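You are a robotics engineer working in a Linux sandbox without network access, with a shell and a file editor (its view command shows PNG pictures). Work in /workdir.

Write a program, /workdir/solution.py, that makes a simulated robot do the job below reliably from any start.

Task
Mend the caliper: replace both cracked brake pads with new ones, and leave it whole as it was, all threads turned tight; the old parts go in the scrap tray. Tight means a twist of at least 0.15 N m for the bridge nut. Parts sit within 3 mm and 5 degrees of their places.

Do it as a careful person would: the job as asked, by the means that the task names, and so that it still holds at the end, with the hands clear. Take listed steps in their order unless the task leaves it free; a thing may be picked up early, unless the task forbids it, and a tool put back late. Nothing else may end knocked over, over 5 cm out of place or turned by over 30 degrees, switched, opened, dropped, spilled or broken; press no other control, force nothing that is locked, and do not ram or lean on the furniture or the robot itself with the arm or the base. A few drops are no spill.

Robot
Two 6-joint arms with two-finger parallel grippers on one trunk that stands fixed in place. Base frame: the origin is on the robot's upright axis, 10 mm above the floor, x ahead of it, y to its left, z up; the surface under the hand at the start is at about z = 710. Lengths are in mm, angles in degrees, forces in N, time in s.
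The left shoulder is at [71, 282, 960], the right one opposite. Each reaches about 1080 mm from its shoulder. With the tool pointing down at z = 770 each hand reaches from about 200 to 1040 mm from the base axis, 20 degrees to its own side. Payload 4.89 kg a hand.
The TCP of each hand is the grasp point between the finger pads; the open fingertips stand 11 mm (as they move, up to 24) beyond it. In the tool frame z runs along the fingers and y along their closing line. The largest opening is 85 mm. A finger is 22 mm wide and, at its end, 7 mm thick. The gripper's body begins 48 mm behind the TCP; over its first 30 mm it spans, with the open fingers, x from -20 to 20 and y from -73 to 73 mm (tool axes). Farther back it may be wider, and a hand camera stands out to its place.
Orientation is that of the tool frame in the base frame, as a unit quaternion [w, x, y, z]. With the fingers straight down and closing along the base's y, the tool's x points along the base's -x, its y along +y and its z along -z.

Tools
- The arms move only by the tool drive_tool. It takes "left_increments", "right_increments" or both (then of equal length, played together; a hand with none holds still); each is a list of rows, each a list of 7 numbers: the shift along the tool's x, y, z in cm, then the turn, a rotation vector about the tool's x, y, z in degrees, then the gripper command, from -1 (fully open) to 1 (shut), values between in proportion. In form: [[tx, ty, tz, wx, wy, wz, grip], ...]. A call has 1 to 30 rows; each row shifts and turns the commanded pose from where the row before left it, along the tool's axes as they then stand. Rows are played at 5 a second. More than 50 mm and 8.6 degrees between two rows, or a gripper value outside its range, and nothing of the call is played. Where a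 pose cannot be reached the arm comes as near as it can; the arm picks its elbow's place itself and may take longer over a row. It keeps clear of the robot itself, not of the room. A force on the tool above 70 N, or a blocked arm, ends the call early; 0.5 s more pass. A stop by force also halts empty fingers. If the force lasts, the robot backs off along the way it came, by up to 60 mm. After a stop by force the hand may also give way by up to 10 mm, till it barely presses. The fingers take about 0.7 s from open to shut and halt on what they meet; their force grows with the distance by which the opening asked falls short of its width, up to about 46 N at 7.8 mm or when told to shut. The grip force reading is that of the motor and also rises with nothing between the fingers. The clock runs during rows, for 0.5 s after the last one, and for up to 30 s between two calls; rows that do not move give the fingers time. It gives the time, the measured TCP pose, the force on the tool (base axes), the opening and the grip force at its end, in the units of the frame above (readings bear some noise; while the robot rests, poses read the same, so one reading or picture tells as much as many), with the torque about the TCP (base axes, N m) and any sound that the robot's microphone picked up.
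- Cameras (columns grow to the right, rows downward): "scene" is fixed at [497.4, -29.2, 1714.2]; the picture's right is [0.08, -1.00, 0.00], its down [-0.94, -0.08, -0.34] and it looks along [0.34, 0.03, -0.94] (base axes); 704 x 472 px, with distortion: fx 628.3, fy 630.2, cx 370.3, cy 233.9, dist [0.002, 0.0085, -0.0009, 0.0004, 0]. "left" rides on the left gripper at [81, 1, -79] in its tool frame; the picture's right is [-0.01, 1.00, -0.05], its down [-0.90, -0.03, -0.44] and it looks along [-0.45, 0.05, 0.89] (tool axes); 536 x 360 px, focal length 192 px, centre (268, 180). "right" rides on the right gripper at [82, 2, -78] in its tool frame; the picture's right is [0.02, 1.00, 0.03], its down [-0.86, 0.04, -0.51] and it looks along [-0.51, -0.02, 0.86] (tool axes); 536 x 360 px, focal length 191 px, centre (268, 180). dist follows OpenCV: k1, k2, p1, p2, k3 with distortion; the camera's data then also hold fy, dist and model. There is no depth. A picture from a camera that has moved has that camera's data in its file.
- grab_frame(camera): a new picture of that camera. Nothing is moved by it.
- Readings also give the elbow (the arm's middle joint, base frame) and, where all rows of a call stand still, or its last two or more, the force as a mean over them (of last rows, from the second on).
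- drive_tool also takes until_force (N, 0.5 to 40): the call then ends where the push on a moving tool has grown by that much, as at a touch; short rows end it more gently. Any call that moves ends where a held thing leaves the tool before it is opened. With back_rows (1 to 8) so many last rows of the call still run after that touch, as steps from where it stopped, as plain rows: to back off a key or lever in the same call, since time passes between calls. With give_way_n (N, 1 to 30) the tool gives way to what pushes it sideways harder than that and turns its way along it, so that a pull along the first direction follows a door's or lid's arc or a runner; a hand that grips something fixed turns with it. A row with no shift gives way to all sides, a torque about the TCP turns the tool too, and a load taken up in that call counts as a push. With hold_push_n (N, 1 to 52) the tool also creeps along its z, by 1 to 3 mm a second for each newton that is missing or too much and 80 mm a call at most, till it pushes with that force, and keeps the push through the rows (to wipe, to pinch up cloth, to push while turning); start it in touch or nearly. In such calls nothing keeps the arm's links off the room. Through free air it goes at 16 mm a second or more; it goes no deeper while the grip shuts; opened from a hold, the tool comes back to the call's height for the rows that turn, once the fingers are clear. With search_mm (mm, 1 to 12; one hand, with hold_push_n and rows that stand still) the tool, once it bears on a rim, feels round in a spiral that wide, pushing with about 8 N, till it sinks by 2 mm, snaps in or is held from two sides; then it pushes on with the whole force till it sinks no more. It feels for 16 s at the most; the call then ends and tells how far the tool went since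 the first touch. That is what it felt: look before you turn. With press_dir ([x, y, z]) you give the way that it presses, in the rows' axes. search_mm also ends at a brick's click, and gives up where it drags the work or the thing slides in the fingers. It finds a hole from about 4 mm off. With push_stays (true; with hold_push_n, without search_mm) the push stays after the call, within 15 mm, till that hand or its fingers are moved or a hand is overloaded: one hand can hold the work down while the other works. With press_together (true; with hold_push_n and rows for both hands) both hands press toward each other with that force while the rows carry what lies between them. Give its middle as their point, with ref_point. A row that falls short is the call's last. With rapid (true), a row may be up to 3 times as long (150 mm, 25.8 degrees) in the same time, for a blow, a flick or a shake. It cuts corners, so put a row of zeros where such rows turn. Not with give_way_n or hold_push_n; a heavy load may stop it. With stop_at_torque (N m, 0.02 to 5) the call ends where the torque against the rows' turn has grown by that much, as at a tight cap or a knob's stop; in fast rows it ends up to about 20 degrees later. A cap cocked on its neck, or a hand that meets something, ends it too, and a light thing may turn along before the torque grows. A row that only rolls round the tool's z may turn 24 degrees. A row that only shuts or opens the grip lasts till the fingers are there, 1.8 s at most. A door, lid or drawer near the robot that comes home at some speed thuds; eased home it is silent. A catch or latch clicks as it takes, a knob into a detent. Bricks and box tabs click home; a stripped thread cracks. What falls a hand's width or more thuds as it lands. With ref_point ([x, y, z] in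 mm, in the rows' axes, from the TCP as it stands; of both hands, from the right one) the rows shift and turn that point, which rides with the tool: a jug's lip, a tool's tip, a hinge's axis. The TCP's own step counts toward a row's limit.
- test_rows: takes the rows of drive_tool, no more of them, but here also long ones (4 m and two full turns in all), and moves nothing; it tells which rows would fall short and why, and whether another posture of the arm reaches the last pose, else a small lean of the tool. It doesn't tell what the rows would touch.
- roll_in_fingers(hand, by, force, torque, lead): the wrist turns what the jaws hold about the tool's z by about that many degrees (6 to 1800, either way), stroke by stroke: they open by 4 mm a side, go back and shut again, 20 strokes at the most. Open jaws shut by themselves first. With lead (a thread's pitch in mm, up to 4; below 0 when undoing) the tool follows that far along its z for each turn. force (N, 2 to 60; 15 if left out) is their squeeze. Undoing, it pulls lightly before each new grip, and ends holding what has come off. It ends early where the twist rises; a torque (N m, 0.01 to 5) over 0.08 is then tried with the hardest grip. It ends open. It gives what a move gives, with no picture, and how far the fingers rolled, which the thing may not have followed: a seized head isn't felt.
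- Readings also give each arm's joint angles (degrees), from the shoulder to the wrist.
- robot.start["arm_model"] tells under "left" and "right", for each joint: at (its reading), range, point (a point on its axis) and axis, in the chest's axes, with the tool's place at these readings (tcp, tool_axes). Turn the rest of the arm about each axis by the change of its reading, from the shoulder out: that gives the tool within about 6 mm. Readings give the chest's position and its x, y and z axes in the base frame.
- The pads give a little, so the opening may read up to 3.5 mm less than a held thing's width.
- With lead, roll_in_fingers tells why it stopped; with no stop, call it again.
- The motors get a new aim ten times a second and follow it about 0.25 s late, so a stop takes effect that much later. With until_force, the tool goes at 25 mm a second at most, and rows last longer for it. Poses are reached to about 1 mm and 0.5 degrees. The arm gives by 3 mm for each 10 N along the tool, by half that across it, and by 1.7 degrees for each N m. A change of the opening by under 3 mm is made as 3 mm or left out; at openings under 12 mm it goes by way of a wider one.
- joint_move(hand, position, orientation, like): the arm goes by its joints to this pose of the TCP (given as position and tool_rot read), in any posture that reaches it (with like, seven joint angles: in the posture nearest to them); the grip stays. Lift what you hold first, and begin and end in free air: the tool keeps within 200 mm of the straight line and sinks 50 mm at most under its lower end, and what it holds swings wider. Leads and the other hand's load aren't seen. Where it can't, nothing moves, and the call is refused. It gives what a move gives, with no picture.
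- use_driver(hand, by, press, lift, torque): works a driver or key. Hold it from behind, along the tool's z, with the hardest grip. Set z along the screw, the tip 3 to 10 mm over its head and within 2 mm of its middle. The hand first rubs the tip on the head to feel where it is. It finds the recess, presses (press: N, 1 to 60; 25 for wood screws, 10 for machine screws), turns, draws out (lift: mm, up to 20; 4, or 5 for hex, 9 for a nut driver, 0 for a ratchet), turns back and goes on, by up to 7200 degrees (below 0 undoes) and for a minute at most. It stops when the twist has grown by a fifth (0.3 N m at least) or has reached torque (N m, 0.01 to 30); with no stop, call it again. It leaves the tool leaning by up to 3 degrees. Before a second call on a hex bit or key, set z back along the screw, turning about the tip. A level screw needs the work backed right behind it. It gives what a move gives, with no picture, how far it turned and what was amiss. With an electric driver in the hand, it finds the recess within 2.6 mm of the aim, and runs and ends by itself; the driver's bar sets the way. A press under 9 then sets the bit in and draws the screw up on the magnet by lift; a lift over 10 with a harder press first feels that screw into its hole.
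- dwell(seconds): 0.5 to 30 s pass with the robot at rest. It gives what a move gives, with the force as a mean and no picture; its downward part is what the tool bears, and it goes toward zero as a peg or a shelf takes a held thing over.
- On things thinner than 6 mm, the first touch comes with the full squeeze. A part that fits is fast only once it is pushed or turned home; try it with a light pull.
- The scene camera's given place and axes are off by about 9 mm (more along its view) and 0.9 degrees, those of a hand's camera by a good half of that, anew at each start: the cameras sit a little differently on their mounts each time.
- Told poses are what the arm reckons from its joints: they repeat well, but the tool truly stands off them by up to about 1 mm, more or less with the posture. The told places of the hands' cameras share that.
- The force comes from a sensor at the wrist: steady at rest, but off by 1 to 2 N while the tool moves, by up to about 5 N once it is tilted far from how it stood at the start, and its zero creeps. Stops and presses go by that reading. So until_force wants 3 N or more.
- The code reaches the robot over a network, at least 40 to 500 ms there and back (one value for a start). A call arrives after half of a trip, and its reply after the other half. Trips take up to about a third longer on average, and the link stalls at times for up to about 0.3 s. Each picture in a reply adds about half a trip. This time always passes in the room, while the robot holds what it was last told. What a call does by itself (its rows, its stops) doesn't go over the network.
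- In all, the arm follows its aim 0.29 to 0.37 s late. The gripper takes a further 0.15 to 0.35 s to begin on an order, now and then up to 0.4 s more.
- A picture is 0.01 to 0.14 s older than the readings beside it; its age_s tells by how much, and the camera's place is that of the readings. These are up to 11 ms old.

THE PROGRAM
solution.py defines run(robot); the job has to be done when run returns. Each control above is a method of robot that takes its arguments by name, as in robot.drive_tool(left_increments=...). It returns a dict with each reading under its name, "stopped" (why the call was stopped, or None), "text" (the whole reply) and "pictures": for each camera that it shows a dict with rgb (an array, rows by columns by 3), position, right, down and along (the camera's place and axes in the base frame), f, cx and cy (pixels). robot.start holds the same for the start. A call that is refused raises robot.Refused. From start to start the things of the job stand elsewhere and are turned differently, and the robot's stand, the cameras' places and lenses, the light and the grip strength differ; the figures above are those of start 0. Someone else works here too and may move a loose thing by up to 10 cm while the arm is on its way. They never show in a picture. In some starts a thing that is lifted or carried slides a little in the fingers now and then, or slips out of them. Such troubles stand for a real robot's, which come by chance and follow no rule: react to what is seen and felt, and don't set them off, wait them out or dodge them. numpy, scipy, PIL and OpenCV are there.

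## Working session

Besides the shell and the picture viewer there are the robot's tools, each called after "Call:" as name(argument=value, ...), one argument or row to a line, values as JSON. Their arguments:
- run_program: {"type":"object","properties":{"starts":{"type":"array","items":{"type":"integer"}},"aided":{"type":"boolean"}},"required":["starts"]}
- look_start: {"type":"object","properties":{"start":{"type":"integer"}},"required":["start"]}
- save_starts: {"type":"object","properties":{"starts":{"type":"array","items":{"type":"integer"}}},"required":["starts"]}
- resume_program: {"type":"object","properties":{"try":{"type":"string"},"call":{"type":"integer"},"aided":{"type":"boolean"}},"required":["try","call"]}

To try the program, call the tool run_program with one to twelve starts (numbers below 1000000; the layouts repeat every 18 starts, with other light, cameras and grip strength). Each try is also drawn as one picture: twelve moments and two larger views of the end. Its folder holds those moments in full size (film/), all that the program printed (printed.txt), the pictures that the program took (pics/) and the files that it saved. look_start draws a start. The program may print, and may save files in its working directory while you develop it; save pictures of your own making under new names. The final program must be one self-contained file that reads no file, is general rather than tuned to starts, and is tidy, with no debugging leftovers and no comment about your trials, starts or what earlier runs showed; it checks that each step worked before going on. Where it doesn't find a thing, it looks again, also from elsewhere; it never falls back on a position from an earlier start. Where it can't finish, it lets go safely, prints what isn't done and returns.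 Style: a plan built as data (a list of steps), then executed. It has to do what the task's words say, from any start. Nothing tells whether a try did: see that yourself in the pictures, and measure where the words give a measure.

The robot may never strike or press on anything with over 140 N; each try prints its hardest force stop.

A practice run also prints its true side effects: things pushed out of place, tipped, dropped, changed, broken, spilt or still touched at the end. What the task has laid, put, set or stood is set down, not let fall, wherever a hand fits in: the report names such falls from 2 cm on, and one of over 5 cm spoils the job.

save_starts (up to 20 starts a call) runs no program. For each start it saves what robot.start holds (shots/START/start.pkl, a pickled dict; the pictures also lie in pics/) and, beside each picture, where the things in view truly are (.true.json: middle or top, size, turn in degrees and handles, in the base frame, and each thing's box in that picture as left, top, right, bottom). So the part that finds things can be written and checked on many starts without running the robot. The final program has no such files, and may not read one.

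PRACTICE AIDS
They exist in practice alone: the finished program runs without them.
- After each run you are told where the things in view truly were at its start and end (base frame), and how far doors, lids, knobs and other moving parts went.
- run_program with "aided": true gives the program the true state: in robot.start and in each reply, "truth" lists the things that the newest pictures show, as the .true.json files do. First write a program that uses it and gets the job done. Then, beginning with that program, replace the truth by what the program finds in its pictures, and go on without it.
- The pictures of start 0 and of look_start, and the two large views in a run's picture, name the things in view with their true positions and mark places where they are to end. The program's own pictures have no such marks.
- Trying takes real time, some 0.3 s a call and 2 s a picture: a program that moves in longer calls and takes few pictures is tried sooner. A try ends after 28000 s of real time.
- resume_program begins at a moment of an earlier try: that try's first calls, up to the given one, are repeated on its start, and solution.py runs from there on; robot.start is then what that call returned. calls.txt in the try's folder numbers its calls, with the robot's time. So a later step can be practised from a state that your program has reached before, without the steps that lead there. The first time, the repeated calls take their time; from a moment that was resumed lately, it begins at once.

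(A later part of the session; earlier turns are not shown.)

```bash
cd /workdir && cat src/30_vision.py src/40_hand.py
```

```text
# --------------------------------------------------------------------------------------
# Matching shapes against pictures
# --------------------------------------------------------------------------------------


def camera_pose(picture):
    pose = frame(picture["position"])
    axes = np.column_stack([picture["right"], picture["down"], picture["along"]])
    pose[:3, :3] = Rotation.from_matrix(axes).as_matrix()
    return pose


def chroma(rgb):
    logs = np.log(np.maximum(rgb, 0) + 8)
    return logs - logs.mean(-1, keepdims=True)


def filled_hull(pixels, shape):
    mask = np.zeros(shape, np.uint8)
    cv2.fillConvexPoly(mask, cv2.convexHull(np.clip(pixels, -1e4, 1e4).round().astype(np.int32)), 1)
    return mask > 0


def level_grid(centre, half_spans, cell):
    """Points of a level grid around `centre`; the first index runs along x."""
    axes = [np.arange(-half, half + 1, cell) for half in half_spans]
    x, y = np.meshgrid(*axes, indexing="ij")
    return np.dstack([x, y, 0 * x]) + np.asarray(centre, float)


class View:
    """A hand camera's picture with its pose and the gripper that stands in its way."""

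    def __init__(self, picture, pose, screens, palette):
        self.focal = picture["f"]
        self.centre = np.array([picture["cx"], picture["cy"]], float) - 0.5
        self.rgb = cv2.GaussianBlur(np.asarray(picture["rgb"], np.float32), (0, 0), 0.6)
        self.drawing = self.rgb  # the image in which edges are sought
        self.outer_edges_only = False
        self.pose, self.screens, self.palette = pose, screens, palette

    def is_red(self, rgb):
        return rgb[..., 0] > np.maximum(1.7 * rgb[..., 1], 1.5 * rgb[..., 2]) + 6

    def is_blue(self, rgb):
        tint = chroma(rgb) - self.palette[0]
        return (tint[..., 2] > np.maximum(tint[..., 0] + 0.25, tint[..., 1] + 0.15)) & self.is_thing(rgb)

    def is_tan(self, rgb):
        return ((chroma(rgb) - self.palette[0]) @ (1, 0, -1) > 0.1) & ~self.is_red(rgb)

    def is_thing(self, rgb):
        """Whether a colour differs from that of the bench top."""
        grey, top = self.palette
        return length(chroma(rgb) - top - 0.15 * (top - grey)) > 0.55 * length(top - grey)

    def is_dull(self, rgb):
        return self.is_thing(rgb) & ~self.is_red(rgb)

    def is_plain(self, rgb):
        return self.is_thing(rgb) & ~self.is_blue(rgb)

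    def project(self, points, pose=None):
        seen = apply(inverse(self.pose if pose is None else pose), points)
        return seen[..., :2] / np.maximum(seen[..., 2:], 1e-3) * self.focal + self.centre

    def rays(self, pixels):
        flat = (pixels - self.centre) / self.focal
        return np.concatenate([flat, np.ones_like(flat[..., :1])], -1) @ self.pose[:3, :3].T

    def contains(self, pixels, margin=3):
        return ((pixels > margin) & (pixels < np.array(self.rgb.shape[1::-1]) - 1 - margin)).all(-1)

    def colours(self, pixels, image=None):
        """Colours at a two-dimensional array of pixel positions."""
        return cv2.remap(self.rgb if image is None else image, np.clip(pixels, -1e4, 1e4).astype(np.float32),
                         None, cv2.INTER_CUBIC, borderMode=cv2.BORDER_REPLICATE)

    def hits(self, pixels, bodies):
        """Depth and material of what the model shows at each pixel."""
        eye, rays = self.pose[:3, 3], self.rays(pixels)
        depths, names = [np.full((len(pixels), 1), 1e6)], ["background"]
        for body in [*bodies, *self.screens]:
            depths.append(body.shape.cast(body.local(eye), rays @ body.pose[:3, :3] / body.size))
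            names += body.shape.materials
        depths = np.hstack(depths)
        return depths.min(1), np.array(names)[depths.argmin(1)]

    def colours_of(self, material, body, others=()):
        """Colours in the body's part of the picture where the model shows that material."""
        corners = np.clip(self.project(body.points), 0, self.rgb.shape[1::-1])
        pixels = np.array(list(itertools.product(*np.linspace(corners.min(0), corners.max(0), 24).T)))
        shown = self.contains(pixels) & (self.hits(pixels, [body, *others])[1] == material)
        return self.colours(pixels[None])[0][shown]

    def silhouette(self, mask):
        """This view with no edges but those of the mask."""
        view = copy.copy(self)
        view.drawing = cv2.GaussianBlur(np.dstack([mask * np.float32(60)] * 3), (0, 0), 0.8)
        return view

    def against_bench(self):
        """This view with no edges but those between things and the bench top."""
        view = self.silhouette(self.is_thing(self.rgb))
        view.outer_edges_only = True
        return view

    def red_patch(self, body):
        """This view with nothing in it but the red patch at the body's place."""
        red = ndimage.binary_fill_holes(ndimage.binary_closing(self.is_red(self.rgb), iterations=2))
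        patches = ndimage.label(red)[0]
        covered = patches[filled_hull(self.project(body.points), red.shape)]
        return self.silhouette(patches == np.bincount(covered, minlength=2)[1:].argmax() + 1)

    def outline(self, body, others=(), spacing=2.0):
        """Points on the body's visible edges (in its own axes), their normals in the picture, and their edges."""
        edges = body.shape.edges
        ends = self.project(body.world(edges))
        along = ends[:, 1] - ends[:, 0]
        counts = np.clip(np.round(length(along) / spacing + 0.2), 0, 60).astype(int)
        edge = np.repeat(np.arange(len(edges)), counts)
        share = (np.arange(len(edge)) - (np.cumsum(counts) - counts)[edge] + 0.5) / counts[edge]
        points = edges[edge, 0] + share[:, None] * (edges[edge, 1] - edges[edge, 0])
        normals = along[edge, ::-1] * (1, -1) / length(along[edge])[:, None]
        pixels = self.project(body.world(points))
        depth = apply(inverse(self.pose), body.world(points))[:, 2]
        (near, first), (far, second) = [self.hits(pixels + s * 0.03 * normals, [body, *others])
                                        for s in SIGNS]
        keep = self.contains(pixels) & (np.maximum(near, far) > depth - 0.4)
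        keep &= (first != second) | (edge < body.shape.line_count)
        if self.outer_edges_only:
            keep &= (first == "background") | (second == "background")
        return points[keep], normals[keep], edges[edge[keep]]

    def contrast(self, pixels, normals, reach):
        """Colour change across each edge point, at half-pixel offsets along its normal."""
        offsets = np.arange(-np.ceil(2 * reach) - 2, np.ceil(2 * reach) + 3) / 2
        across = pixels[:, None] + offsets[:, None] * normals[:, None]
        along = (normals[:, ::-1] * (-1, 1))[:, None]
        profile = np.mean([self.colours(across + k * along, self.drawing) for k in (-1, 0, 1)], 0)
        return offsets[1:-1], length(profile[:, 2:] - profile[:, :-2])

    def edges_near(self, pixels, normals, reach):
        """Offset and strength of the picture's edge next to each point."""
        offsets, change = self.contrast(pixels, normals, reach)
        before, at, after = change[:, :-2], change[:, 1:-1], change[:, 2:]
        peaks = np.where((at >= before) & (at > after), at, 0)
        best = np.arange(len(at)), (peaks * np.exp(-(offsets[1:-1] / reach) ** 2)).argmax(1)
        bend = np.maximum(2 * at[best] - before[best] - after[best], 1e-6)
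        fraction = np.clip((after[best] - before[best]) / bend / 4, -0.25, 0.25)
        return offsets[1:-1][best[1]] + fraction, peaks[best]


class Fit:
    """Moves a body until its edges lie on those of the views.

    `freedom` gives the expected error of the body's shift and turn (in its own axes, or those
    of `pivot`) and of its size (as a whole, then along x and y). With `mount`, the views' common
    camera error is found too. `score` is the share of the outline that the pictures bear out.
    """

    READING_NOISE = (0.15,) * 3 + (0.03,) * 3
    EDGE_NOISE, SHAPE_ERROR = 1.0, 0.7
    FAINT_EDGE = 7.0
    NEAR = (4, 3, 2, 1.5, 1.5)
    ROUGH = (12, 9, 7, 5, 4)
    FAR = ROUGH + NEAR[1:]

    def __init__(self, body, views, freedom, others=(), reaches=NEAR, mount=(0,) * 6, pivot=None):
        self.start, self.views = body, views
        self.pivot = body.pose if pivot is None else pivot
        self.arm = inverse(self.pivot) @ body.pose
        noise = self.READING_NOISE if len(views) > 1 else (0,) * 6
        self.spread = np.r_[freedom, np.zeros(9 - len(freedom)), mount, np.tile(noise, len(views))]
        self.state = np.zeros(len(self.spread))
        for reach in reaches:
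            self.step(others, reach)
        self.body = self.body_at(self.state)
        self.mount = frame(self.state[9:12], self.state[12:15])

    def body_at(self, state):
        size = self.start.size * (1 + state[6] + np.r_[state[7:9], 0])
        return Body(self.start.shape, nudged(self.pivot, state) @ self.arm, size)

    def pixels(self, state, number, points):
        view = self.views[number]
        eye = nudged(view.pose, state[9:15] + state[15 + 6 * number:21 + 6 * number])
        return view.project(self.body_at(state).world(points), eye)

    def step(self, others, reach):
        free = np.flatnonzero(self.spread)
        system = np.diag(1 / np.maximum(self.spread, 1e-9) ** 2)
        pull = -system @ self.state
        matched = total = 0
        for number, view in enumerate(self.views):
            points, normals, _ = view.outline(self.body_at(self.state), others)
            if not len(points):
                continue
            pixels = self.pixels(self.state, number, points)
            offset, strength = view.edges_near(pixels, normals, reach)
            weight = np.clip(strength / self.FAINT_EDGE - 0.5, 0, 2) / 2
            weight /= (1 + (offset / (0.5 * reach)) ** 2) ** 2 * self.EDGE_NOISE ** 2
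            used = [k for k in free if k < 15 or (k - 15) // 6 == number]
            moves = [self.pixels(self.state + 1e-4 * np.eye(len(pull))[k], number, points) for k in used]
            slopes = ((np.array(moves) - pixels) * normals).sum(-1) / 1e-4
            system[np.ix_(used, used)] += slopes * weight @ slopes.T
            pull[used] += slopes * weight @ offset
            leeway = max(0.6 * reach, self.SHAPE_ERROR * view.focal / length(self.start.middle - view.pose[:3, 3]))
            # Short crosswise edges tell as much as long ones.
            rarity = 1 / (((normals @ normals.T) ** 2).mean(1) + 0.15)
            matched += rarity[(abs(offset) < leeway) & (strength > self.FAINT_EDGE)].sum() / rarity.mean()
            total += len(points)
        self.state[free] += np.linalg.solve(system[np.ix_(free, free)], pull[free])
        self.score = matched / max(total, 25)


class Swarm:
    """Finds a body that may lie any way up: many poses climb toward edges that no known thing explains."""

    DIRECTIONS, POINTS = 12, 48
    UNSEEN = 0.3  # what a hidden point counts for, where one on an edge counts 1

    def __init__(self, body, views, known, colour, random):
        self.views, self.random = views, random
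        self.centred = body.at(frame(-body.shape.middle * body.size))
        self.distances = [self.edge_distances(view, known, colour) for view in views]
        self.depths = [self.depth_map(view, known) for view in views]
        self.sides, self.points, self.tangents = map(np.array, zip(*self.aspects()))

    def aspects(self):
        """The body's outline as seen from all sides."""
        view = copy.copy(self.views[0])
        view.screens = []
        for turn in Rotation.random(300, random_state=0).as_rotvec(degrees=True):
            view.pose = frame(turn=turn) @ frame(-200 * UP)
            points, _, edges = view.outline(self.centred, spacing=1)
            chosen = np.linspace(0, len(points) - 1, self.POINTS).astype(int)
            along = edges[chosen, 1] - edges[chosen, 0]
            yield -view.pose[:3, 2], self.centred.world(points[chosen]), along / length(along)[:, None]

    def direction(self, x, y):
        return np.round(np.arctan2(y, x) / np.pi * self.DIRECTIONS).astype(int) % self.DIRECTIONS

    def edge_distances(self, view, known, colour):
        """For each direction, how far each pixel is from an unexplained edge that runs that way."""
        slopes = np.array([cv2.Sobel(view.rgb, -1, *order) for order in ((1, 0), (0, 1))])
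        x, y = np.take_along_axis(slopes, np.hypot(*slopes).argmax(-1)[None, ..., None], -1)[..., 0]
        edges = cv2.Canny(x.astype(np.int16), y.astype(np.int16), 24, 48, L2gradient=True)
        edges[~ndimage.binary_dilation(colour(view, view.rgb), iterations=2)] = 0
        layers = [edges * (abs(wrapped(self.direction(-y, x) - k, self.DIRECTIONS)) <= 1)
                  for k in range(self.DIRECTIONS)]
        for body in known:
            points, normals, _ = view.outline(body, [other for other in known if other is not body])
            for pixel, k in zip(view.project(body.world(points)), self.direction(-normals[:, 1], normals[:, 0])):
                for near in (k - 1, k, k + 1):
                    cv2.circle(layers[near % self.DIRECTIONS], pixel.round().astype(int), 2, 0, -1)
        return np.array([cv2.distanceTransform(255 - layer, cv2.DIST_L2, 3) for layer in layers])

    def depth_map(self, view, known):
        """How far the known things are, at every fourth pixel."""
        rows, columns = np.mgrid[2:view.rgb.shape[0] + 2:4, 2:view.rgb.shape[1] + 2:4]
        return view.hits(np.column_stack([columns.ravel(), rows.ravel()]), known)[0].reshape(rows.shape)

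    def likeness(self, places, turns, blur):
        """How well the pictures bear out each pose, give or take `blur` pixels."""
        total = 0
        for view, distances, depths in zip(self.views, self.distances, self.depths):
            eye, axes = view.pose[:3, 3], view.pose[:3, :3]
            side = (np.einsum("ni,nij->nj", eye - places, turns) @ self.sides.T).argmax(1)
            to_camera = turns.transpose(0, 2, 1) @ axes
            points = self.points[side] @ to_camera + ((places - eye) @ axes)[:, None]
            tangents = self.tangents[side] @ to_camera
            flat = points[..., :2] / np.maximum(points[..., 2:], 1)
            direction = self.direction(*np.moveaxis(tangents[..., :2] - flat * tangents[..., 2:], -1, 0))
            pixels = flat * view.focal + view.centre
            seen = view.contains(pixels)
            column, row = np.moveaxis((pixels + 0.5).astype(int), -1, 0) * seen
            seen &= points[..., 2] < depths[row // 4, column // 4] + 8
            total += np.where(seen, np.exp(-distances[direction, row, column] / blur), self.UNSEEN).mean(1)
        return total

    def best(self, places, turns, count=12):
        """Lets the poses (places of the middle, rotation matrices) climb; returns the best distinct bodies."""
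        agility = 3 / length(np.ptp(self.centred.points, axis=0) * (1 - np.eye(3)))
        scores = np.concatenate([self.likeness(places[k:k + 3000], turns[k:k + 3000], 5)
                                 for k in range(0, len(places), 3000)])
        for keep, blur in ((3000, 5), (1000, 3.5), (300, 2.5), (100, 1.5), (count, 1)):
            order = np.argsort(-scores)
            niches = np.column_stack([places / 10, turns[:, 2] * 2]).round()[order]
            kept = order[np.sort(np.unique(niches, axis=0, return_index=True)[1])[:keep]]
            places, turns = places[kept], turns[kept]
            scores = self.likeness(places, turns, blur)
            for _ in range(int(100 / blur)):
                shift, turn = self.random.normal(0, 0.7 * blur, (2, *places.shape)) * self.random.integers(
                    0, 2, (2, *places.shape))
                trial = places + shift, turns @ Rotation.from_rotvec(agility * turn).as_matrix()
                new = self.likeness(*trial, blur)
                better = new > scores
                places[better], turns[better], scores[better] = trial[0][better], trial[1][better], new[better]
        turns = Rotation.from_matrix(turns).as_rotvec(degrees=True)
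        return [self.centred.at(frame(places[k], turns[k]) @ self.centred.pose) for k in np.argsort(-scores)]


def coverage(views, colour, points):
    """For each point, how many of the views that see it show that colour there, and how many don't."""
    yes, no = np.zeros((2, *points.shape[:2]))
    for view in views:
        pixels = view.project(points)
        hidden = np.zeros(view.rgb.shape[:2], bool)
        for screen in view.screens:
            for corners in screen.shape.corners:
                hidden |= filled_hull(view.project(screen.world(corners)), hidden.shape)
        seen = view.contains(pixels)
        seen[seen] = ~hidden[tuple(pixels[seen].round().astype(int).T[::-1])]
        shown = colour(view, view.colours(pixels))
        yes, no = yes + (seen & shown), no + (seen & ~shown)
    return yes, no


def footprint_matches(body, grid, filled, bare, count):
    """The body, shifted and turned to where its footprint is filled and its surroundings are bare."""
    cell = grid[1, 0, 0] - grid[0, 0, 0]
    outline = body.world(body.shape.edges.reshape(-1, 3)) - body.middle
    rim = int(4 + length(outline).max() / 8 / cell)
    half = int(length(outline).max() / cell) + rim + 1
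    yaws, responses = range(0, 180, 6), []
    for yaw in yaws:
        inside = filled_hull(apply(upright(0, 0, 0, yaw), outline)[:, 1::-1] / cell + half, (2 * half + 1,) * 2)
        around = ndimage.binary_dilation(inside, iterations=rim) & ~inside
        responses.append(cv2.filter2D(np.float32(filled), -1, inside / inside.sum())
                         - 1.5 * cv2.filter2D(1 - np.float32(bare), -1, around / around.sum()))
    best, matches = np.max(responses, 0), []
    while len(matches) < count and best.max() > 0.25:
        peak = np.unravel_index(best.argmax(), best.shape)
        yaw = yaws[np.argmax([response[peak] for response in responses])]
        matches.append(body.at(upright(*grid[peak][:2], 0, yaw) @ frame(-body.middle * (1, 1, 0)) @ body.pose))
        best[length(grid - grid[peak]) < 0.6 * half * cell] = 0
    return matches


# --------------------------------------------------------------------------------------
# One arm with its gripper and camera
# --------------------------------------------------------------------------------------

DOWN = frame(turn=(0, 180, 0))
STILL = np.zeros(6)


def way_out(tool):
    """The direction nearest to straight up in which the open fingers come off a part."""
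    way = UP - tool[2, 1] * tool[:3, 1]
    return way / length(way)


class Trouble(Exception):
    """Something did not go as expected; the step may be tried again."""


class Hand:
    """Keeps track of the commanded pose, since the robot takes only increments."""

    BASE = np.array([60.0, 420.0, 960.0])
    WRIST_BACK, WRIST_ASIDE, WRIST_LINK = 242.0, 134.0, 100.0
    MIN_STRETCH, MAX_STRETCH, MAX_ROLL, MAX_LEAN = 230.0, 802.0, 163.0, 54.0
    FULL_OPENING = 85.0
    MOUNT_ERROR = (5, 5, 10, 0.7, 0.7, 0.7)  # how far the camera may sit from its told pose
    GIVE = 0.3  # mm for each newton along the tool

    def __init__(self, robot, name, side):
        self.robot, self.name, self.side = robot, name, side
        self.base = self.BASE * (1, side, 1)
        self.rest = frame((520, side * 560, 1030)) @ DOWN
        self.reply = robot.start
        self.pose = self.measured_pose()
        self.opening = min(self.FULL_OPENING, self.read("width"))
        self.last_picture = None
        self.mount_error = np.eye(4)
        self.camera = inverse(self.pose) @ camera_pose(self.picture())
        self.palette = None

    def read(self, quantity):
        return np.array(self.reply[f"{self.name}_{quantity}"], float)

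    def measured_pose(self):
        pose = frame(self.read("position"))
        pose[:3, :3] = Rotation.from_quat(np.roll(self.read("tool_rot"), -1)).as_matrix()
        return pose

    def picture(self):
        self.last_picture = self.robot.grab_frame(camera=self.name)["pictures"][self.name]
        return self.last_picture

    def view_of(self, picture):
        eye = camera_pose(picture) @ self.mount_error
        gripper = Body(gripper_shape(round(float(self.read("width")))), eye @ inverse(self.camera))
        return View(picture, eye, [gripper], self.palette)

    def remount(self, correction):
        """Corrects the camera's pose, in its own axes."""
        self.mount_error, self.camera = self.mount_error @ correction, self.camera @ correction

    def look(self):
        """Takes a picture; its camera's pose also tells the tool's more finely than a reading."""
        view = self.view_of(self.picture())
        self.pose = view.pose @ inverse(self.camera)
        return view

    def heading(self, pose):
        """Direction of the arm's plane with the tool at this pose."""
        x, y, _ = apply(pose, -self.WRIST_BACK * UP) - self.base
        return np.degrees(np.arctan2(y, x) + self.side * np.arcsin(min(1, self.WRIST_ASIDE / np.hypot(x, y))))

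    def wrist(self, pose):
        """The wrist's joints with the tool at this pose; x runs along their link and y across the arm's plane."""
        plane = upright(*apply(pose, -self.WRIST_BACK * UP), self.heading(pose))
        forward, _, upward = pose[:3, 2] @ plane[:3, :3]
        return Body(WRIST, plane @ frame(turn=(0, -np.degrees(np.arctan2(forward, -upward)), 0)), (1, self.side, 1))

    def stretch(self, pose):
        """Distance from the shoulder to the forearm's end with the tool at this pose."""
        return length(self.wrist(pose).world((-self.WRIST_LINK, self.WRIST_ASIDE, 0)) - self.base)

    def bodies(self, pose, opening):
        return Body(gripper_shape(round(opening), True), pose), self.wrist(pose)

    def posture(self, pose):
        """Position, lean and yaw of a tool pose; the yaw is unwrapped as the wrist would take it."""
        axis = np.cross(-UP, pose[:3, 2])
        lean = axis / (length(axis) + 1e-12) * (180 - tilt_of(pose))
        heading = self.heading(pose)
        return np.r_[pose[:3, 3], lean, heading + wrapped(yaw_of(frame(turn=-lean) @ pose @ DOWN) - heading)]

    def roll(self, pose):
        return self.posture(pose)[6] - self.heading(pose)

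    def reaches(self, pose):
        return (tilt_of(pose @ DOWN) < self.MAX_LEAN and self.MIN_STRETCH < self.stretch(pose) < self.MAX_STRETCH
                and abs(self.roll(pose)) < self.MAX_ROLL)

    def drive(self, steps, **options):
        """Plays steps given in mm and degrees; returns whether all of them were played."""
        grip = 1 - 2 * min(self.opening / self.FULL_OPENING, 1)
        for first in range(0, len(steps), 30):
            batch = np.array(steps[first:first + 30], float)
            rows = np.column_stack([batch[:, :3] / 10, batch[:, 3:], np.full(len(batch), grip)])
            try:
                self.reply = self.robot.drive_tool(**{f"{self.name}_increments": rows.tolist()}, **options)
            except self.robot.Refused as refusal:
                raise Trouble(f"a move was refused: {refusal}") from refusal
            self.pose = functools.reduce(nudged, batch, self.pose)
            if self.reply["stopped"] or length(self.read("position") - self.pose[:3, 3]) > 12:
                self.pose = self.measured_pose()
                return False
        return True

    def route(self, here, there, pace=40):
        """The poses that lead from here to there, at most `pace` apart, easing in and out."""
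        start = self.posture(here)
        way = self.posture(there) - start
        rows = max(length(way[:3]) / pace, (length(way[3:6]) + abs(way[6])) / 8)
        count = int(np.ceil(rows + min(2, 3 * rows) + 1e-6))
        speeds = np.array([min(k + 1, count - k, 3) for k in range(count)])
        postures = start + np.outer(np.cumsum(speeds) / speeds.sum(), way)
        return [frame(posture[:3], posture[3:6]) @ upright(0, 0, 0, posture[6]) @ DOWN for posture in postures]

    def follow(self, poses):
        if not self.drive([*map(between, [self.pose, *poses], poses)] + [STILL] * 2):
            raise Trouble(f"the {self.name} arm was stopped: {self.reply['stopped']}")

    def move(self, *poses):
        """Goes through free air from pose to pose."""
        self.follow(sum(map(self.route, [self.pose, *poses], poses), []))

    def feel(self, shift, force, pace=2.0):
        """Shifts the tool until it meets that force, which it then eases; returns how far it got."""
        start, unloaded = self.pose, self.read("ft_force")
        way = np.asarray(shift) / length(shift)
        count = min(30, int(np.ceil(length(shift) / pace)))
        if self.drive([np.r_[start[:3, :3].T @ shift / count, 0, 0, 0]] * count, until_force=force):
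            ahead = length(shift)
        else:
            self.drive([STILL] * 2)
            ahead = (self.read("position") - start[:3, 3]) @ way
        load = max(0, (unloaded - self.read("ft_force")) @ way)
        if load > 1.5:
            ahead = (self.read("position") - start[:3, 3]) @ way
            self.drive([np.r_[start[:3, :3].T @ way * -self.GIVE * (load - 1), 0, 0, 0]])
        self.pose = frame(ahead * way) @ start
        return ahead

    def grip(self, opening):
        self.opening = max(0.0, opening)
        self.drive([STILL] * 3)
        return self.read("width")
```

```bash
cd /workdir && cat src/50_bench.py
```

```text
# --------------------------------------------------------------------------------------
# What is on the bench, and where
# --------------------------------------------------------------------------------------


@dataclass(frozen=True)
class Kind:
    """How a kind of thing looks and, for a part, how it is gripped."""

    shape: Shape
    symmetry: int  # the turn after which it looks the same
    material: str  # the material whose colour tells it from other things
    colour: object
    handles: tuple = ()  # closing axis, middle and width; the first handle is that of the upright part
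    depth: float = 0  # how far the fingers reach below the middle of the first handle
    play: float = 0  # how much wider the jaws open
    squeeze: float = 85  # how much narrower they are asked to shut
    leans: tuple = (0,)  # how the tool may lean about the closing line
    rights_from: float = 38  # how far it may be rolled over and still fall back on its foot


@dataclass(frozen=True)
class Grasp:
    tool: np.ndarray  # the tool's pose in the part's axes
    width: float
    opening: float
    cost: float = 0


NUT_HANDLES = (("y", (0, 0, 7), 13), ("x", (0, 0, 5.5), 15), ("z", (0, 0, 5.5), 11))
BRIDGE_HANDLES = (*[("y", (x, 0, 22), 14) for x in (0, -26, 26)], *[("y", (x, 0, 6), 21.6) for x in (0, -35, 35)],
                  *[("z", (x, y, 14.2), 28.4) for x in (0, -27, 27) for y in (-6, 6)])
SPRING_HANDLES = (*[("y", (x, 0, 7.5), 42) for x in (27, -27, 0)], *[("x", (0, y, 5), 84) for y in (-18, 18)],
                  *[("z", (x, y, 6.3), 12.5) for x in (0, -27, 27) for y in (-17, 17)])
PAD_HANDLES = (("y", (0, 0, 67), 5.2), ("x", (0, 0, 64), 25), ("x", (0, -10, 38), 80.4),
               *[("z", (x, 0, 25), 50) for x in (-28, 28)],
               *[("y", (x, -6, z), 17) for x in (-30, 30) for z in (11, 39)])
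PAD_GRIP = dict(handles=PAD_HANDLES, depth=9.5, play=13, leans=(0, -10, 10, -20, 20), rights_from=0)

KINDS = {
    "caliper": Kind(CALIPER, 180, "housing", View.is_red),
    "rack": Kind(RACK, 180, "wood", View.is_tan),
    "tray": Kind(TRAY, 180, "tray", View.is_plain),
    "nut": Kind(NUT, 60, "nut", View.is_plain, NUT_HANDLES, depth=4.5, play=7.5),
    "bridge": Kind(BRIDGE, 180, "bridge", View.is_red, BRIDGE_HANDLES, depth=6.5, play=11, leans=(0, -15, 15)),
    "spring": Kind(SPRING, 180, "spring", View.is_plain, SPRING_HANDLES, depth=4, play=11, squeeze=6),
    "old pad": Kind(PAD, 360, "backplate", View.is_plain, **PAD_GRIP),
    "new pad": Kind(PAD, 360, "backplate", View.is_blue, **PAD_GRIP),
}

# Each part's seat in the caliper's axes: x, y, z and yaw.
SEATS = {
    "right nut": (STUD_X, 0, 84.1, 30), "left nut": (-STUD_X, 0, 84.1, 30),
    "bridge": (0, 0, 71.6, 0), "spring": (0, 0, 70.3, 0),
    "far old pad": (0, 26.3, 17.8, 0), "near old pad": (0, -26.3, 17.8, 180),
    "far new pad": (0, 26.3, 17.8, 0), "near new pad": (0, -26.3, 17.8, 180),
}


def cost_of(choice):
    return choice[0]


class Thing:
    def __init__(self, name):
        self.name = name
        self.kind = next(kind for ending, kind in KINDS.items() if name.endswith(ending))
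        self.body = None
        self.support = None  # the thing that it rests in, if it is not on the bench top

    def least_turned(self, body):
        """Of the poses in which a body looks the same, the one that is nearest to the thing's last."""
        return min((body.at(body.pose @ turn) for turn in symmetries(self.kind.symmetry)),
                   key=lambda like: length(between(self.body.pose, like.pose)[3:]))

    def grasp(self, handle, lean, overlap, aside=0, turn=np.eye(4), cost=0):
        """A grasp whose fingertips stand `overlap` beyond the handle's middle and `aside` from it."""
        axis, middle, width = handle
        width *= self.body.size[0]
        closing = {"x": (0, 0, 90), "y": (0, 0, 0), "z": (90, 0, 0)}[axis]
        tool = (turn @ frame(middle * self.body.size, closing) @ DOWN @ frame(turn=(0, lean, 0))
                @ frame((aside, 0, overlap - tip_reach(width))))
        return Grasp(tool, width, min(width + self.kind.play, Hand.FULL_OPENING), cost)

    def usual_grasps(self):
        """Grasps from the part's upper side, as its seat needs them."""
        kind = self.kind
        for turn, lean in itertools.product(symmetries(min(180, kind.symmetry)), kind.leans):
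            overlap = (kind.depth - 11 * abs(np.sin(np.radians(lean)))) / np.cos(np.radians(lean))
            yield self.grasp(kind.handles[0], lean, overlap, turn=turn)

    def spare_grasps(self):
        """Grasps from all sides, for a part that has fallen."""
        kind, own = self.kind, self.body.at(np.eye(4))
        leans = np.arange(0, 360, 15 if kind.rights_from else 7.5)
        turns = [upright(0, 0, 0, yaw) for yaw in range(0, 180, kind.symmetry)]
        for handle, lean, overlap, aside, turn in itertools.product(kind.handles, leans, (7, 3), (0, -7, 7), turns):
            grasp = self.grasp(handle, lean, overlap, aside, turn, 7 - overlap + abs(aside) + abs(handle[1][0]) / 8)
            if (tilt_of(self.body.pose @ grasp.tool @ DOWN) < Hand.MAX_LEAN and grasp.opening > grasp.width + 2
                    and Body(gripper_shape(round(grasp.width + 2)), grasp.tool).distance(own.wire).min() > 0):
                yield from (replace(grasp, tool=grasp.tool @ flip) for flip in symmetries(180))


class Bench:
    MIDDLE, HALF_SPANS, CELL = (740, 0, 715), (400, 760), 4
    FAIR_MATCH, GOOD_MATCH, SURE_MATCH = 0.62, 0.72, 0.9
    LITTLE_DOUBT, MOST_DOUBT = 0.18, 0.33
    SIZE_RANGE = 0.18
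    UNKNOWN_HEIGHT = 120  # taken for the rim of things that are no part of the job; wide ones are taken as higher
    UPRIGHT = 4  # a tilt that counts as none

    def __init__(self):
        self.things = {name: Thing(name) for name in ("caliper", "rack", "tray", *SEATS)}
        self.holders = self.caliper, self.rack, self.tray = [*self.things.values()][:3]
        self.height = self.grid = self.skyline = self.clutter = None
        self.room = 0
        self.random = np.random.default_rng(0)

    def seat(self, part, lift=0):
        *place, yaw = SEATS[part.name]
        return self.caliper.body.pose @ upright(*(place + lift * UP) * self.caliper.body.size, yaw)

    def misfit(self, part):
        """The twist that leads from a part's seat to where it is."""
        seat = self.seat(part)
        return min((between(seat @ turn, part.body.pose) for turn in symmetries(part.kind.symmetry)), key=length)

    def in_seat(self, part):
        """Whether a part is in its place; a nut may still be up on its thread."""
        error = self.misfit(part)
        if part.kind.shape is NUT:
            error[2], error[5] = max(0, abs(error[2]) - THREAD_LENGTH), 0
        return length(error[:3]) < 2.8 and length(error[3:]) < 4

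    def in_tray(self, part):
        return (abs(self.tray.body.local(part.body.points)) < TRAY.points.max(0) + (2, 2, 15)).all()

    def moved_along(self, thing, body):
        """The other known things' bodies, were this thing moved with what rests in it."""
        return {other: other.body.at(body.pose @ inverse(thing.body.pose) @ other.body.pose)
                if other.support is thing else other.body
                for other in self.things.values() if other is not thing and other.body}

    def around(self, thing, body):
        return [other for other in self.moved_along(thing, body).values()
                if length((other.middle - body.middle)[:2]) < 260]

    def update(self, thing, body):
        for other, moved in self.moved_along(thing, body).items():
            other.body = moved
        thing.body = body

    def fitted(self, thing, guess, views, freedom, **options):
        """Fits a guess to the views; it scores nothing where the thing's colour is missing or its size is far off."""
        others = self.around(thing, guess)
        fit = Fit(guess, views, freedom, others, **options)
        shown = np.concatenate([thing.kind.colour(view, view.colours_of(thing.kind.material, fit.body, others))
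                                for view in views])
        fit.score *= shown.sum() > 0.25 * len(shown) and abs(fit.body.size - 1).max() < self.SIZE_RANGE
        return fit

    def match(self, thing, guesses, views, freedom, reaches=Fit.NEAR, pivot=None, least=FAIR_MATCH):
        """Fits each guess in turn and notes the best fit. Returns its score, or 0 if none scores enough."""
        if thing is self.tray:  # its walls stand out by their tint rather than their brightness
            views = [view.against_bench() for view in views]
            reaches = np.maximum(reaches, 2.5)
        best = None
        for guess in guesses:
            fit = self.fitted(thing, guess, views, freedom, reaches=reaches, pivot=pivot)
            if fit.score > (best.score + 0.01 if best else least):
                best = fit
                if best.score > self.SURE_MATCH:
                    break
        if not best:
            return 0
        self.update(thing, best.body)
        return best.score

    def track(self, thing, views):
        """Finds a thing again close to where it was."""
        turns = (0, -20, 20) if thing.kind.symmetry == 60 else (0,)
        guesses = [thing.body.turned(turn * UP) for turn in turns]
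        tipped = tilt_of(thing.body.pose) > self.UPRIGHT
        freedom = (3, 3, 0.15 if thing in (self.rack, self.tray) else 1, tipped, tipped, 15 if len(turns) > 1 else 3)
        pivot = frame(thing.body.middle)
        score = self.match(thing, guesses, views, freedom, pivot=pivot)
        return (score > self.GOOD_MATCH or self.match(thing, guesses, views, freedom, reaches=Fit.FAR, pivot=pivot,
                                                      least=self.GOOD_MATCH) or score)

    def search(self, thing, views, freedom=(8, 8, 0.1, 0, 0, 15), least=FAIR_MATCH):
        """Looks for a thing that stands upright anywhere on the bench top."""
        body = thing.body.at(np.eye(4)).resting_on(self.height)
        grid = level_grid((*self.MIDDLE[:2], body.middle[2]), self.HALF_SPANS, 2 if thing.name in SEATS else 4)
        yes, no = coverage(views, View.is_thing, grid)
        known = [other.body for other in self.things.values() if other.body and thing not in (other, other.support)]
        guesses = [thing.least_turned(guess.turned(turn * UP))
                   for guess in footprint_matches(body, grid, (yes > 0) & (no == 0), no > 0, 6)
                   if all(other.distance(guess.middle[None] - np.outer((0, 6, 12), UP)).min() > 0 for other in known)
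                   for turn in range(0, thing.kind.symmetry, 180)]
        outlines = [view.against_bench() for view in views]
        guesses = (Fit(guess, outlines, freedom, self.around(thing, guess), Fit.ROUGH).body for guess in guesses)
        found = self.match(thing, guesses, views, freedom, least=least)
        if found:
            thing.support = None
        return found

    def hunt(self, part, views, spot):
        """Looks for a part that may lie any way up, and on anything, near a spot; returns a doubt and a body."""
        for holder in self.holders:
            if length(holder.body.middle - spot) < 220 and not self.track(holder, views):
                self.match(holder, [holder.body], views, (9, 9, 0, 0, 0, 5), reaches=(25, 18, *Fit.FAR))
        colour = {BRIDGE: View.is_red, PAD: View.is_thing}.get(part.kind.shape, View.is_dull)
        swarm = Swarm(part.body, views, [*self.moved_along(part, part.body).values()], colour, self.random)
        places, turns = self.tumbles(part, spot)
        near = length((places - spot)[:, :2]) < 12  # these also climb alone, or bolder edges would crowd them out
        guesses = [part.body, *(part.body.at(self.seat(part, lift)) for lift in (0, THREAD_LENGTH)),
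                   *swarm.best(places, turns), *swarm.best(places[near], turns[near])]
        spots = [spot]
        if part.kind.shape is PAD:
            guesses += swarm.best(*self.jams(part), count=4)
            spots.append(self.seat(part)[:3, 3])
        relief, turn = self.relief(part), 200 / length(np.ptp(part.body.points, axis=0))
        choices = []
        for guess in guesses:
            loose = self.fitted(part, guess, views, (2, 2, 2, 6, turn, turn))
            choices.append((self.doubt(part, loose, spots, relief) + turn / 100, loose.body))
            body = loose.body.settled()
            drop = np.min(body.wire[:, 2] - self.under(relief, body.wire))
            body = body.at(raised(body.pose, -drop * (abs(drop) < 5)))
            level = self.fitted(part, body, views, (2, 2, 0.1 if abs(drop) < 5 else 2, 0, 0, turn),
                                pivot=frame(body.middle))
            choices.append((self.doubt(part, level, spots, relief) - 0.02, level.body))
        return min(choices, key=cost_of)

    def note(self, part, body, views):
        """Notes where a hunted part lies, and on what."""
        part.body = part.least_turned(body)
        if part.kind.shape is NUT:  # of its like poses, take one with z up and x level
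            body = body.turned(180 * body.pose[:3, 0] * (tilt_of(body.pose) > 90))
            part.body = min((body.at(body.pose @ turn) for turn in symmetries(120)), key=lambda b: abs(b.pose[2, 0]))
        part.support = next((holder for holder in self.holders
                             if self.under(self.footprint(holder.body.points), part.body.middle)), None)
        self.chart(views)

    def doubt(self, part, fit, spots, relief):
        """Grows as a fit scores low, floats, sinks into things or lies far off; less on the once bare bench top."""
        body = fit.body
        floor = self.height + TRAY_FLOOR * self.under(self.footprint(self.tray.body.points), body.points)
        gap = min(np.min(body.points[:, 2] - floor), self.gap(body, part),
                  *(other.distance(np.vstack([body.wire, body.middle])).min() for other in self.around(part, body)))
        bare = self.under((self.room > 8) & (relief < self.height + 1), body.wire).mean()
        way = length((body.middle - spots)[:, :2]).min()
        return 1 - fit.score + max(0, abs(gap) - 2) / 15 + max(0, way - 50) / 1000 - bare / 10

    def strays(self, part, views):
        """Spots where something lies on the bench top that was bare, the nearest to the part first."""
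        yes, no = coverage(views, View.is_thing, self.grid + 5 * UP)
        free = (self.room > 12) & ~ndimage.binary_dilation(self.relief(part) > self.height + 1, iterations=3)
        patches, count = ndimage.label((yes > 0) & (no == 0) & free)
        least = np.sort(np.ptp(part.body.shape.points, axis=0))[::2].prod() / 3 / self.CELL ** 2
        spots = [self.grid[patches == k].mean(0) for k in range(1, count + 1) if (patches == k).sum() > least]
        return sorted(spots, key=lambda spot: length(spot - part.body.middle))

    def tumbles(self, part, spot, count=120000):
        """Ways in which a part may have come to rest near a spot: places of its middle, and rotations."""
        random = self.random
        x, y = random.normal(0, random.choice((15, 35, 60), count), (2, count))
        yaw, pitch = random.normal(0, random.choice((8, 30, 90), (2, count)))
        roll, flat = random.uniform(-180, 180, count), random.random(count) < 0.4
        angles = yaw + yaw_of(part.body.pose), pitch * ~flat, np.where(flat, 90 * np.round(roll / 90), roll)
        turns = Rotation.from_euler("ZYX", np.column_stack(angles), degrees=True).as_matrix()
        places = np.column_stack([spot[0] + x, spot[1] + y, 0 * x])
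        wire = random.choice(part.body.shape.wire - part.body.shape.middle, 60) * part.body.size
        points = wire @ turns.transpose(0, 2, 1) + places[:, None]
        on_top = (self.under(self.relief(part), points) - points[..., 2]).max(1)
        places[:, 2] = np.maximum(on_top - random.exponential(12, count), self.height - points[..., 2].min(1))
        return places, turns

    def jams(self, pad, count=20000):
        """The same for a pad that is cocked in its slot."""
        seated = pad.body.at(self.seat(pad))
        shifts, angles = self.random.normal(0, [(25, 4, 15), (5, 90, 8)], (count, 2, 3)).transpose(1, 0, 2)
        turns = seated.pose[:3, :3] @ Rotation.from_euler("ZYX", angles, degrees=True).as_matrix()
        return seated.world(seated.shape.middle + 15 * UP + shifts), turns

    def cells(self, points):
        return np.clip((points - self.grid[0, 0])[..., :2] / self.CELL, 0, np.array(self.grid.shape[:2]) - 1)

    def footprint(self, points):
        return filled_hull(self.cells(points)[:, ::-1], self.grid.shape[:2])

    def under(self, chart, points):
        return chart[tuple(np.moveaxis(self.cells(points).round().astype(int), -1, 0))]

    def chart(self, views):
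        """Adds to the map of the bench top: how much room each spot has, and where unknown things stand."""
        self.grid = level_grid((*self.MIDDLE[:2], self.height), self.HALF_SPANS, self.CELL)
        seen_bare = ndimage.binary_opening(coverage(views, View.is_thing, self.grid)[1], iterations=2)
        patches = ndimage.label(seen_bare | (self.room > 0))[0]
        bare = patches == np.bincount(patches.ravel(), minlength=2)[1:].argmax() + 1
        for thing in self.things.values():
            bare |= ndimage.binary_dilation(self.footprint(thing.body.points), iterations=2)
        bare = ndimage.binary_closing(bare, iterations=3)
        self.room = ndimage.distance_transform_edt(bare) * self.CELL
        unknown = ndimage.binary_erosion(self.footprint(self.grid[bare]), iterations=8) & ~bare
        heights = self.UNKNOWN_HEIGHT + np.clip(3 * (self.CELL * ndimage.distance_transform_edt(unknown) - 40), 0, 180)
        self.skyline = self.height + ndimage.maximum_filter(unknown * heights, 7)
        rims = self.grid[unknown & ndimage.binary_dilation(bare)]
        tops = (self.grid + heights[..., None] * UP)[::4, ::4][(heights > self.UNKNOWN_HEIGHT)[::4, ::4]]
        self.clutter = np.vstack([tops] + [rims + z * UP for z in range(0, self.UNKNOWN_HEIGHT + 1, 20)])

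    def is_over_clutter(self, points):
        return self.skyline is None or (points[:, 2] > self.under(self.skyline, points)).all()

    def relief(self, part):
        """A chart of how high everything but the part stands."""
        heights = self.skyline
        for body in self.moved_along(part, part.body).values():
            for corners in map(body.world, body.shape.corners):
                heights = np.maximum(heights, self.footprint(corners) * corners[:, 2].max())
        return heights

    def gap(self, body, part):
        """Distance from a body to the nearest known thing other than the part."""
        return min((min(body.distance(other.wire).min(), other.distance(body.points).min())
                    for other in self.around(part, body)), default=np.inf)

    def clearance(self, body, part):
        """The same, but with unknown things too, and a margin around these."""
        near = self.clutter[length(self.clutter - body.middle) < 260]
        return min(self.gap(body, part), body.distance(near).min() - 15 if len(near) else np.inf)

    def parking_places(self, part):
        """Upright poses on the bare bench top for a part, with their costs: near it, and with room around."""
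        squares = {}
        spots = self.grid[::5, ::5][self.room[::5, ::5] > 40]
        turns = (0,) if part.kind.symmetry == 60 else (0, -45, 45, 90)
        for spot, turn in itertools.product(spots[length(spots - self.caliper.body.middle) < 420], turns):
            body = part.body.at(upright(*spot, yaw_of(part.body.pose) + turn))
            room = self.under(self.room, body.wire).min()
            gap = min(room - 10, self.clearance(body, part)) if room > 30 else 0
            if gap > 20:
                way = length((spot - part.body.middle)[:2]) + abs(turn) / 3
                cost = way / 5 + spot[0] / 30 + max(0, 50 - gap) + max(0, 90 - room) / 4
                squares.setdefault((*spot // 60, turn), []).append((cost, body.pose))
        return sorted((min(square, key=cost_of) for square in squares.values()), key=cost_of)
```

```bash
cd /workdir && python dev/rp.py 3 520 046/229:v159,v161,v163,v166,v172,v174; cat dev/base.py | head -40; grep -n "cling" -B3 -A10 dev/*.py | grep -v "^dev/final" | grep -v "^--" | head -50
```

```text
import pickle,glob,sys,json,time
for _f in sorted(glob.glob('/workdir/src/*.py')): exec(compile(open(_f).read(),_f,'exec'))
np.set_printoptions(suppress=True,precision=2,linewidth=200)
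def toolpose(r,h):
    q=r[h+'_tool_rot']; T=frame(r[h+'_position']); T[:3,:3]=Rotation.from_quat([*q[1:],q[0]]).as_matrix(); return T
def draw(view,bodies,others=(),k=3,crop=True,size=None):
    im=cv2.resize(np.clip((view.rgb if view.drawing is view.rgb else view.rgb*.7+view.drawing)[:,:,::-1],0,255).astype(np.uint8),None,fx=k,fy=k,interpolation=cv2.INTER_CUBIC); A=[]
    for b in bodies:
        P,N,_=view.outline(b,[o for o in [*bodies,*others] if o is not b])
        if not len(P): continue
        px=view.project(b.world(P)); off,st=view.edges_near(px,N,1.5); A.append(px)
        for p,o,s in zip(px,off,st): cv2.circle(im,tuple(np.round(((p+.5)*k-.5)*16).astype(int)),14,(0,255,0) if abs(o)<.9 and s>7 else (255,0,255),-1,cv2.LINE_AA,4)
    if crop and A:
        A=np.vstack(A); a=np.maximum(A.min(0)-10,0).astype(int)*k; b=(A.max(0)+10).astype(int)*k; im=im[a[1]:b[1],a[0]:b[0]]
    if size: f=size/max(im.shape[:2]); im=cv2.resize(im,None,fx=f,fy=f,interpolation=cv2.INTER_AREA)
    return im
def sheet(ims,cols,out='dev/a.png'):
    H=max(i.shape[0] for i in ims);W=max(i.shape[1] for i in ims)
    ims=[cv2.copyMakeBorder(i,0,H-i.shape[0],0,W-i.shape[1],0) for i in ims]
    while len(ims)%cols: ims.append(np.zeros_like(ims[0]))
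    cv2.imwrite(out,np.vstack([np.hstack(ims[i:i+cols]) for i in range(0,len(ims),cols)]))
def mounts(start):
    st=pickle.load(open(start,'rb')); return {h:inverse(toolpose(st,h))@camera_pose(st['pictures'][h]) for h in ('left','right')}
def loadview(f,M,w=85,corr=np.eye(4)):
    r=pickle.load(open(f,'rb')); (h,p),=r['pictures'].items(); C=camera_pose(p); T=C@inverse(M.get(h,frame((0,0,500))))
    v=View(p,C@corr,[Body(gripper_shape(w),T)],None); v.tool=T; v.raw=r; return v
def truth(r,name): return [t for t in r['truth'] if t['name']==name and 'centre' in t]
def fitdims(make,D,keys,obs,iters=3,reach=2):
    """obs: list of (view,body,others,group); pose of each group (x,y,z,yaw) is free only if obs gives free=True"""
    for it in range(iters):
        S=make(D); Ss=[]
        for k in keys:
            S2=make({**D,k:D[k]+1e-3})
            E1,E2=S.edges.reshape(-1,3),np.unique(S2.edges.reshape(-1,3),axis=0)
            from scipy.spatial import cKDTree
            d,i=cKDTree(E2).query(E1); Ss.append(np.where(d[:,None]<.01,(E2[i]-E1)/1e-3,0).reshape(-1,2,3))
        A=np.eye(len(keys))*.3; bb=np.zeros(len(keys)); res=[]
        for v,b,o in obs:
            b.shape=S; P,N,_=v.outline(b,o)
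            if not len(P): continue
dev/debug.py-57-def _p(s,b):
dev/debug.py-58-    _scores.clear()
dev/debug.py-59-    try: return _pfs(s,b)
dev/debug.py:60:    finally: _L('  cling',_scores)
dev/debug.py-61-Job.part_from_spring=_p
dev/debug.py-62-def _state(job):
dev/debug.py-63-    b=job.bench
dev/debug.py-64-    return dict(hands=[{k:v for k,v in h.__dict__.items() if k not in('robot','last_picture')} for h in job.hands],hand=job.hands.index(job.hand),job={k:v for k,v in job.__dict__.items() if k not in('hands','hand','bench','held','grasp','first_grasp')},
dev/debug.py-65-      bench={k:v for k,v in b.__dict__.items() if k not in('things','caliper','rack','tray','holders')},things={n:(_B(t.body),t.support and t.support.name) for n,t in b.things.items()})
dev/debug.py-66-def _restore(job,S):
dev/debug.py-67-    for h,d in zip(job.hands,S['hands']): h.__dict__.update(d)
dev/debug.py-68-    job.hand=job.hands[S['hand']]; job.__dict__.update(S['job']); job.bench.__dict__.update(S['bench'])
dev/debug.py-69-    for n,(b,sup) in S['things'].items(): t=job.bench.things[n]; t.body=b and Body(globals()[b[0]],b[1],b[2]); t.support=sup and job.bench.things[sup]
dev/debug.py-70-_ex=execute; _print=print
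```

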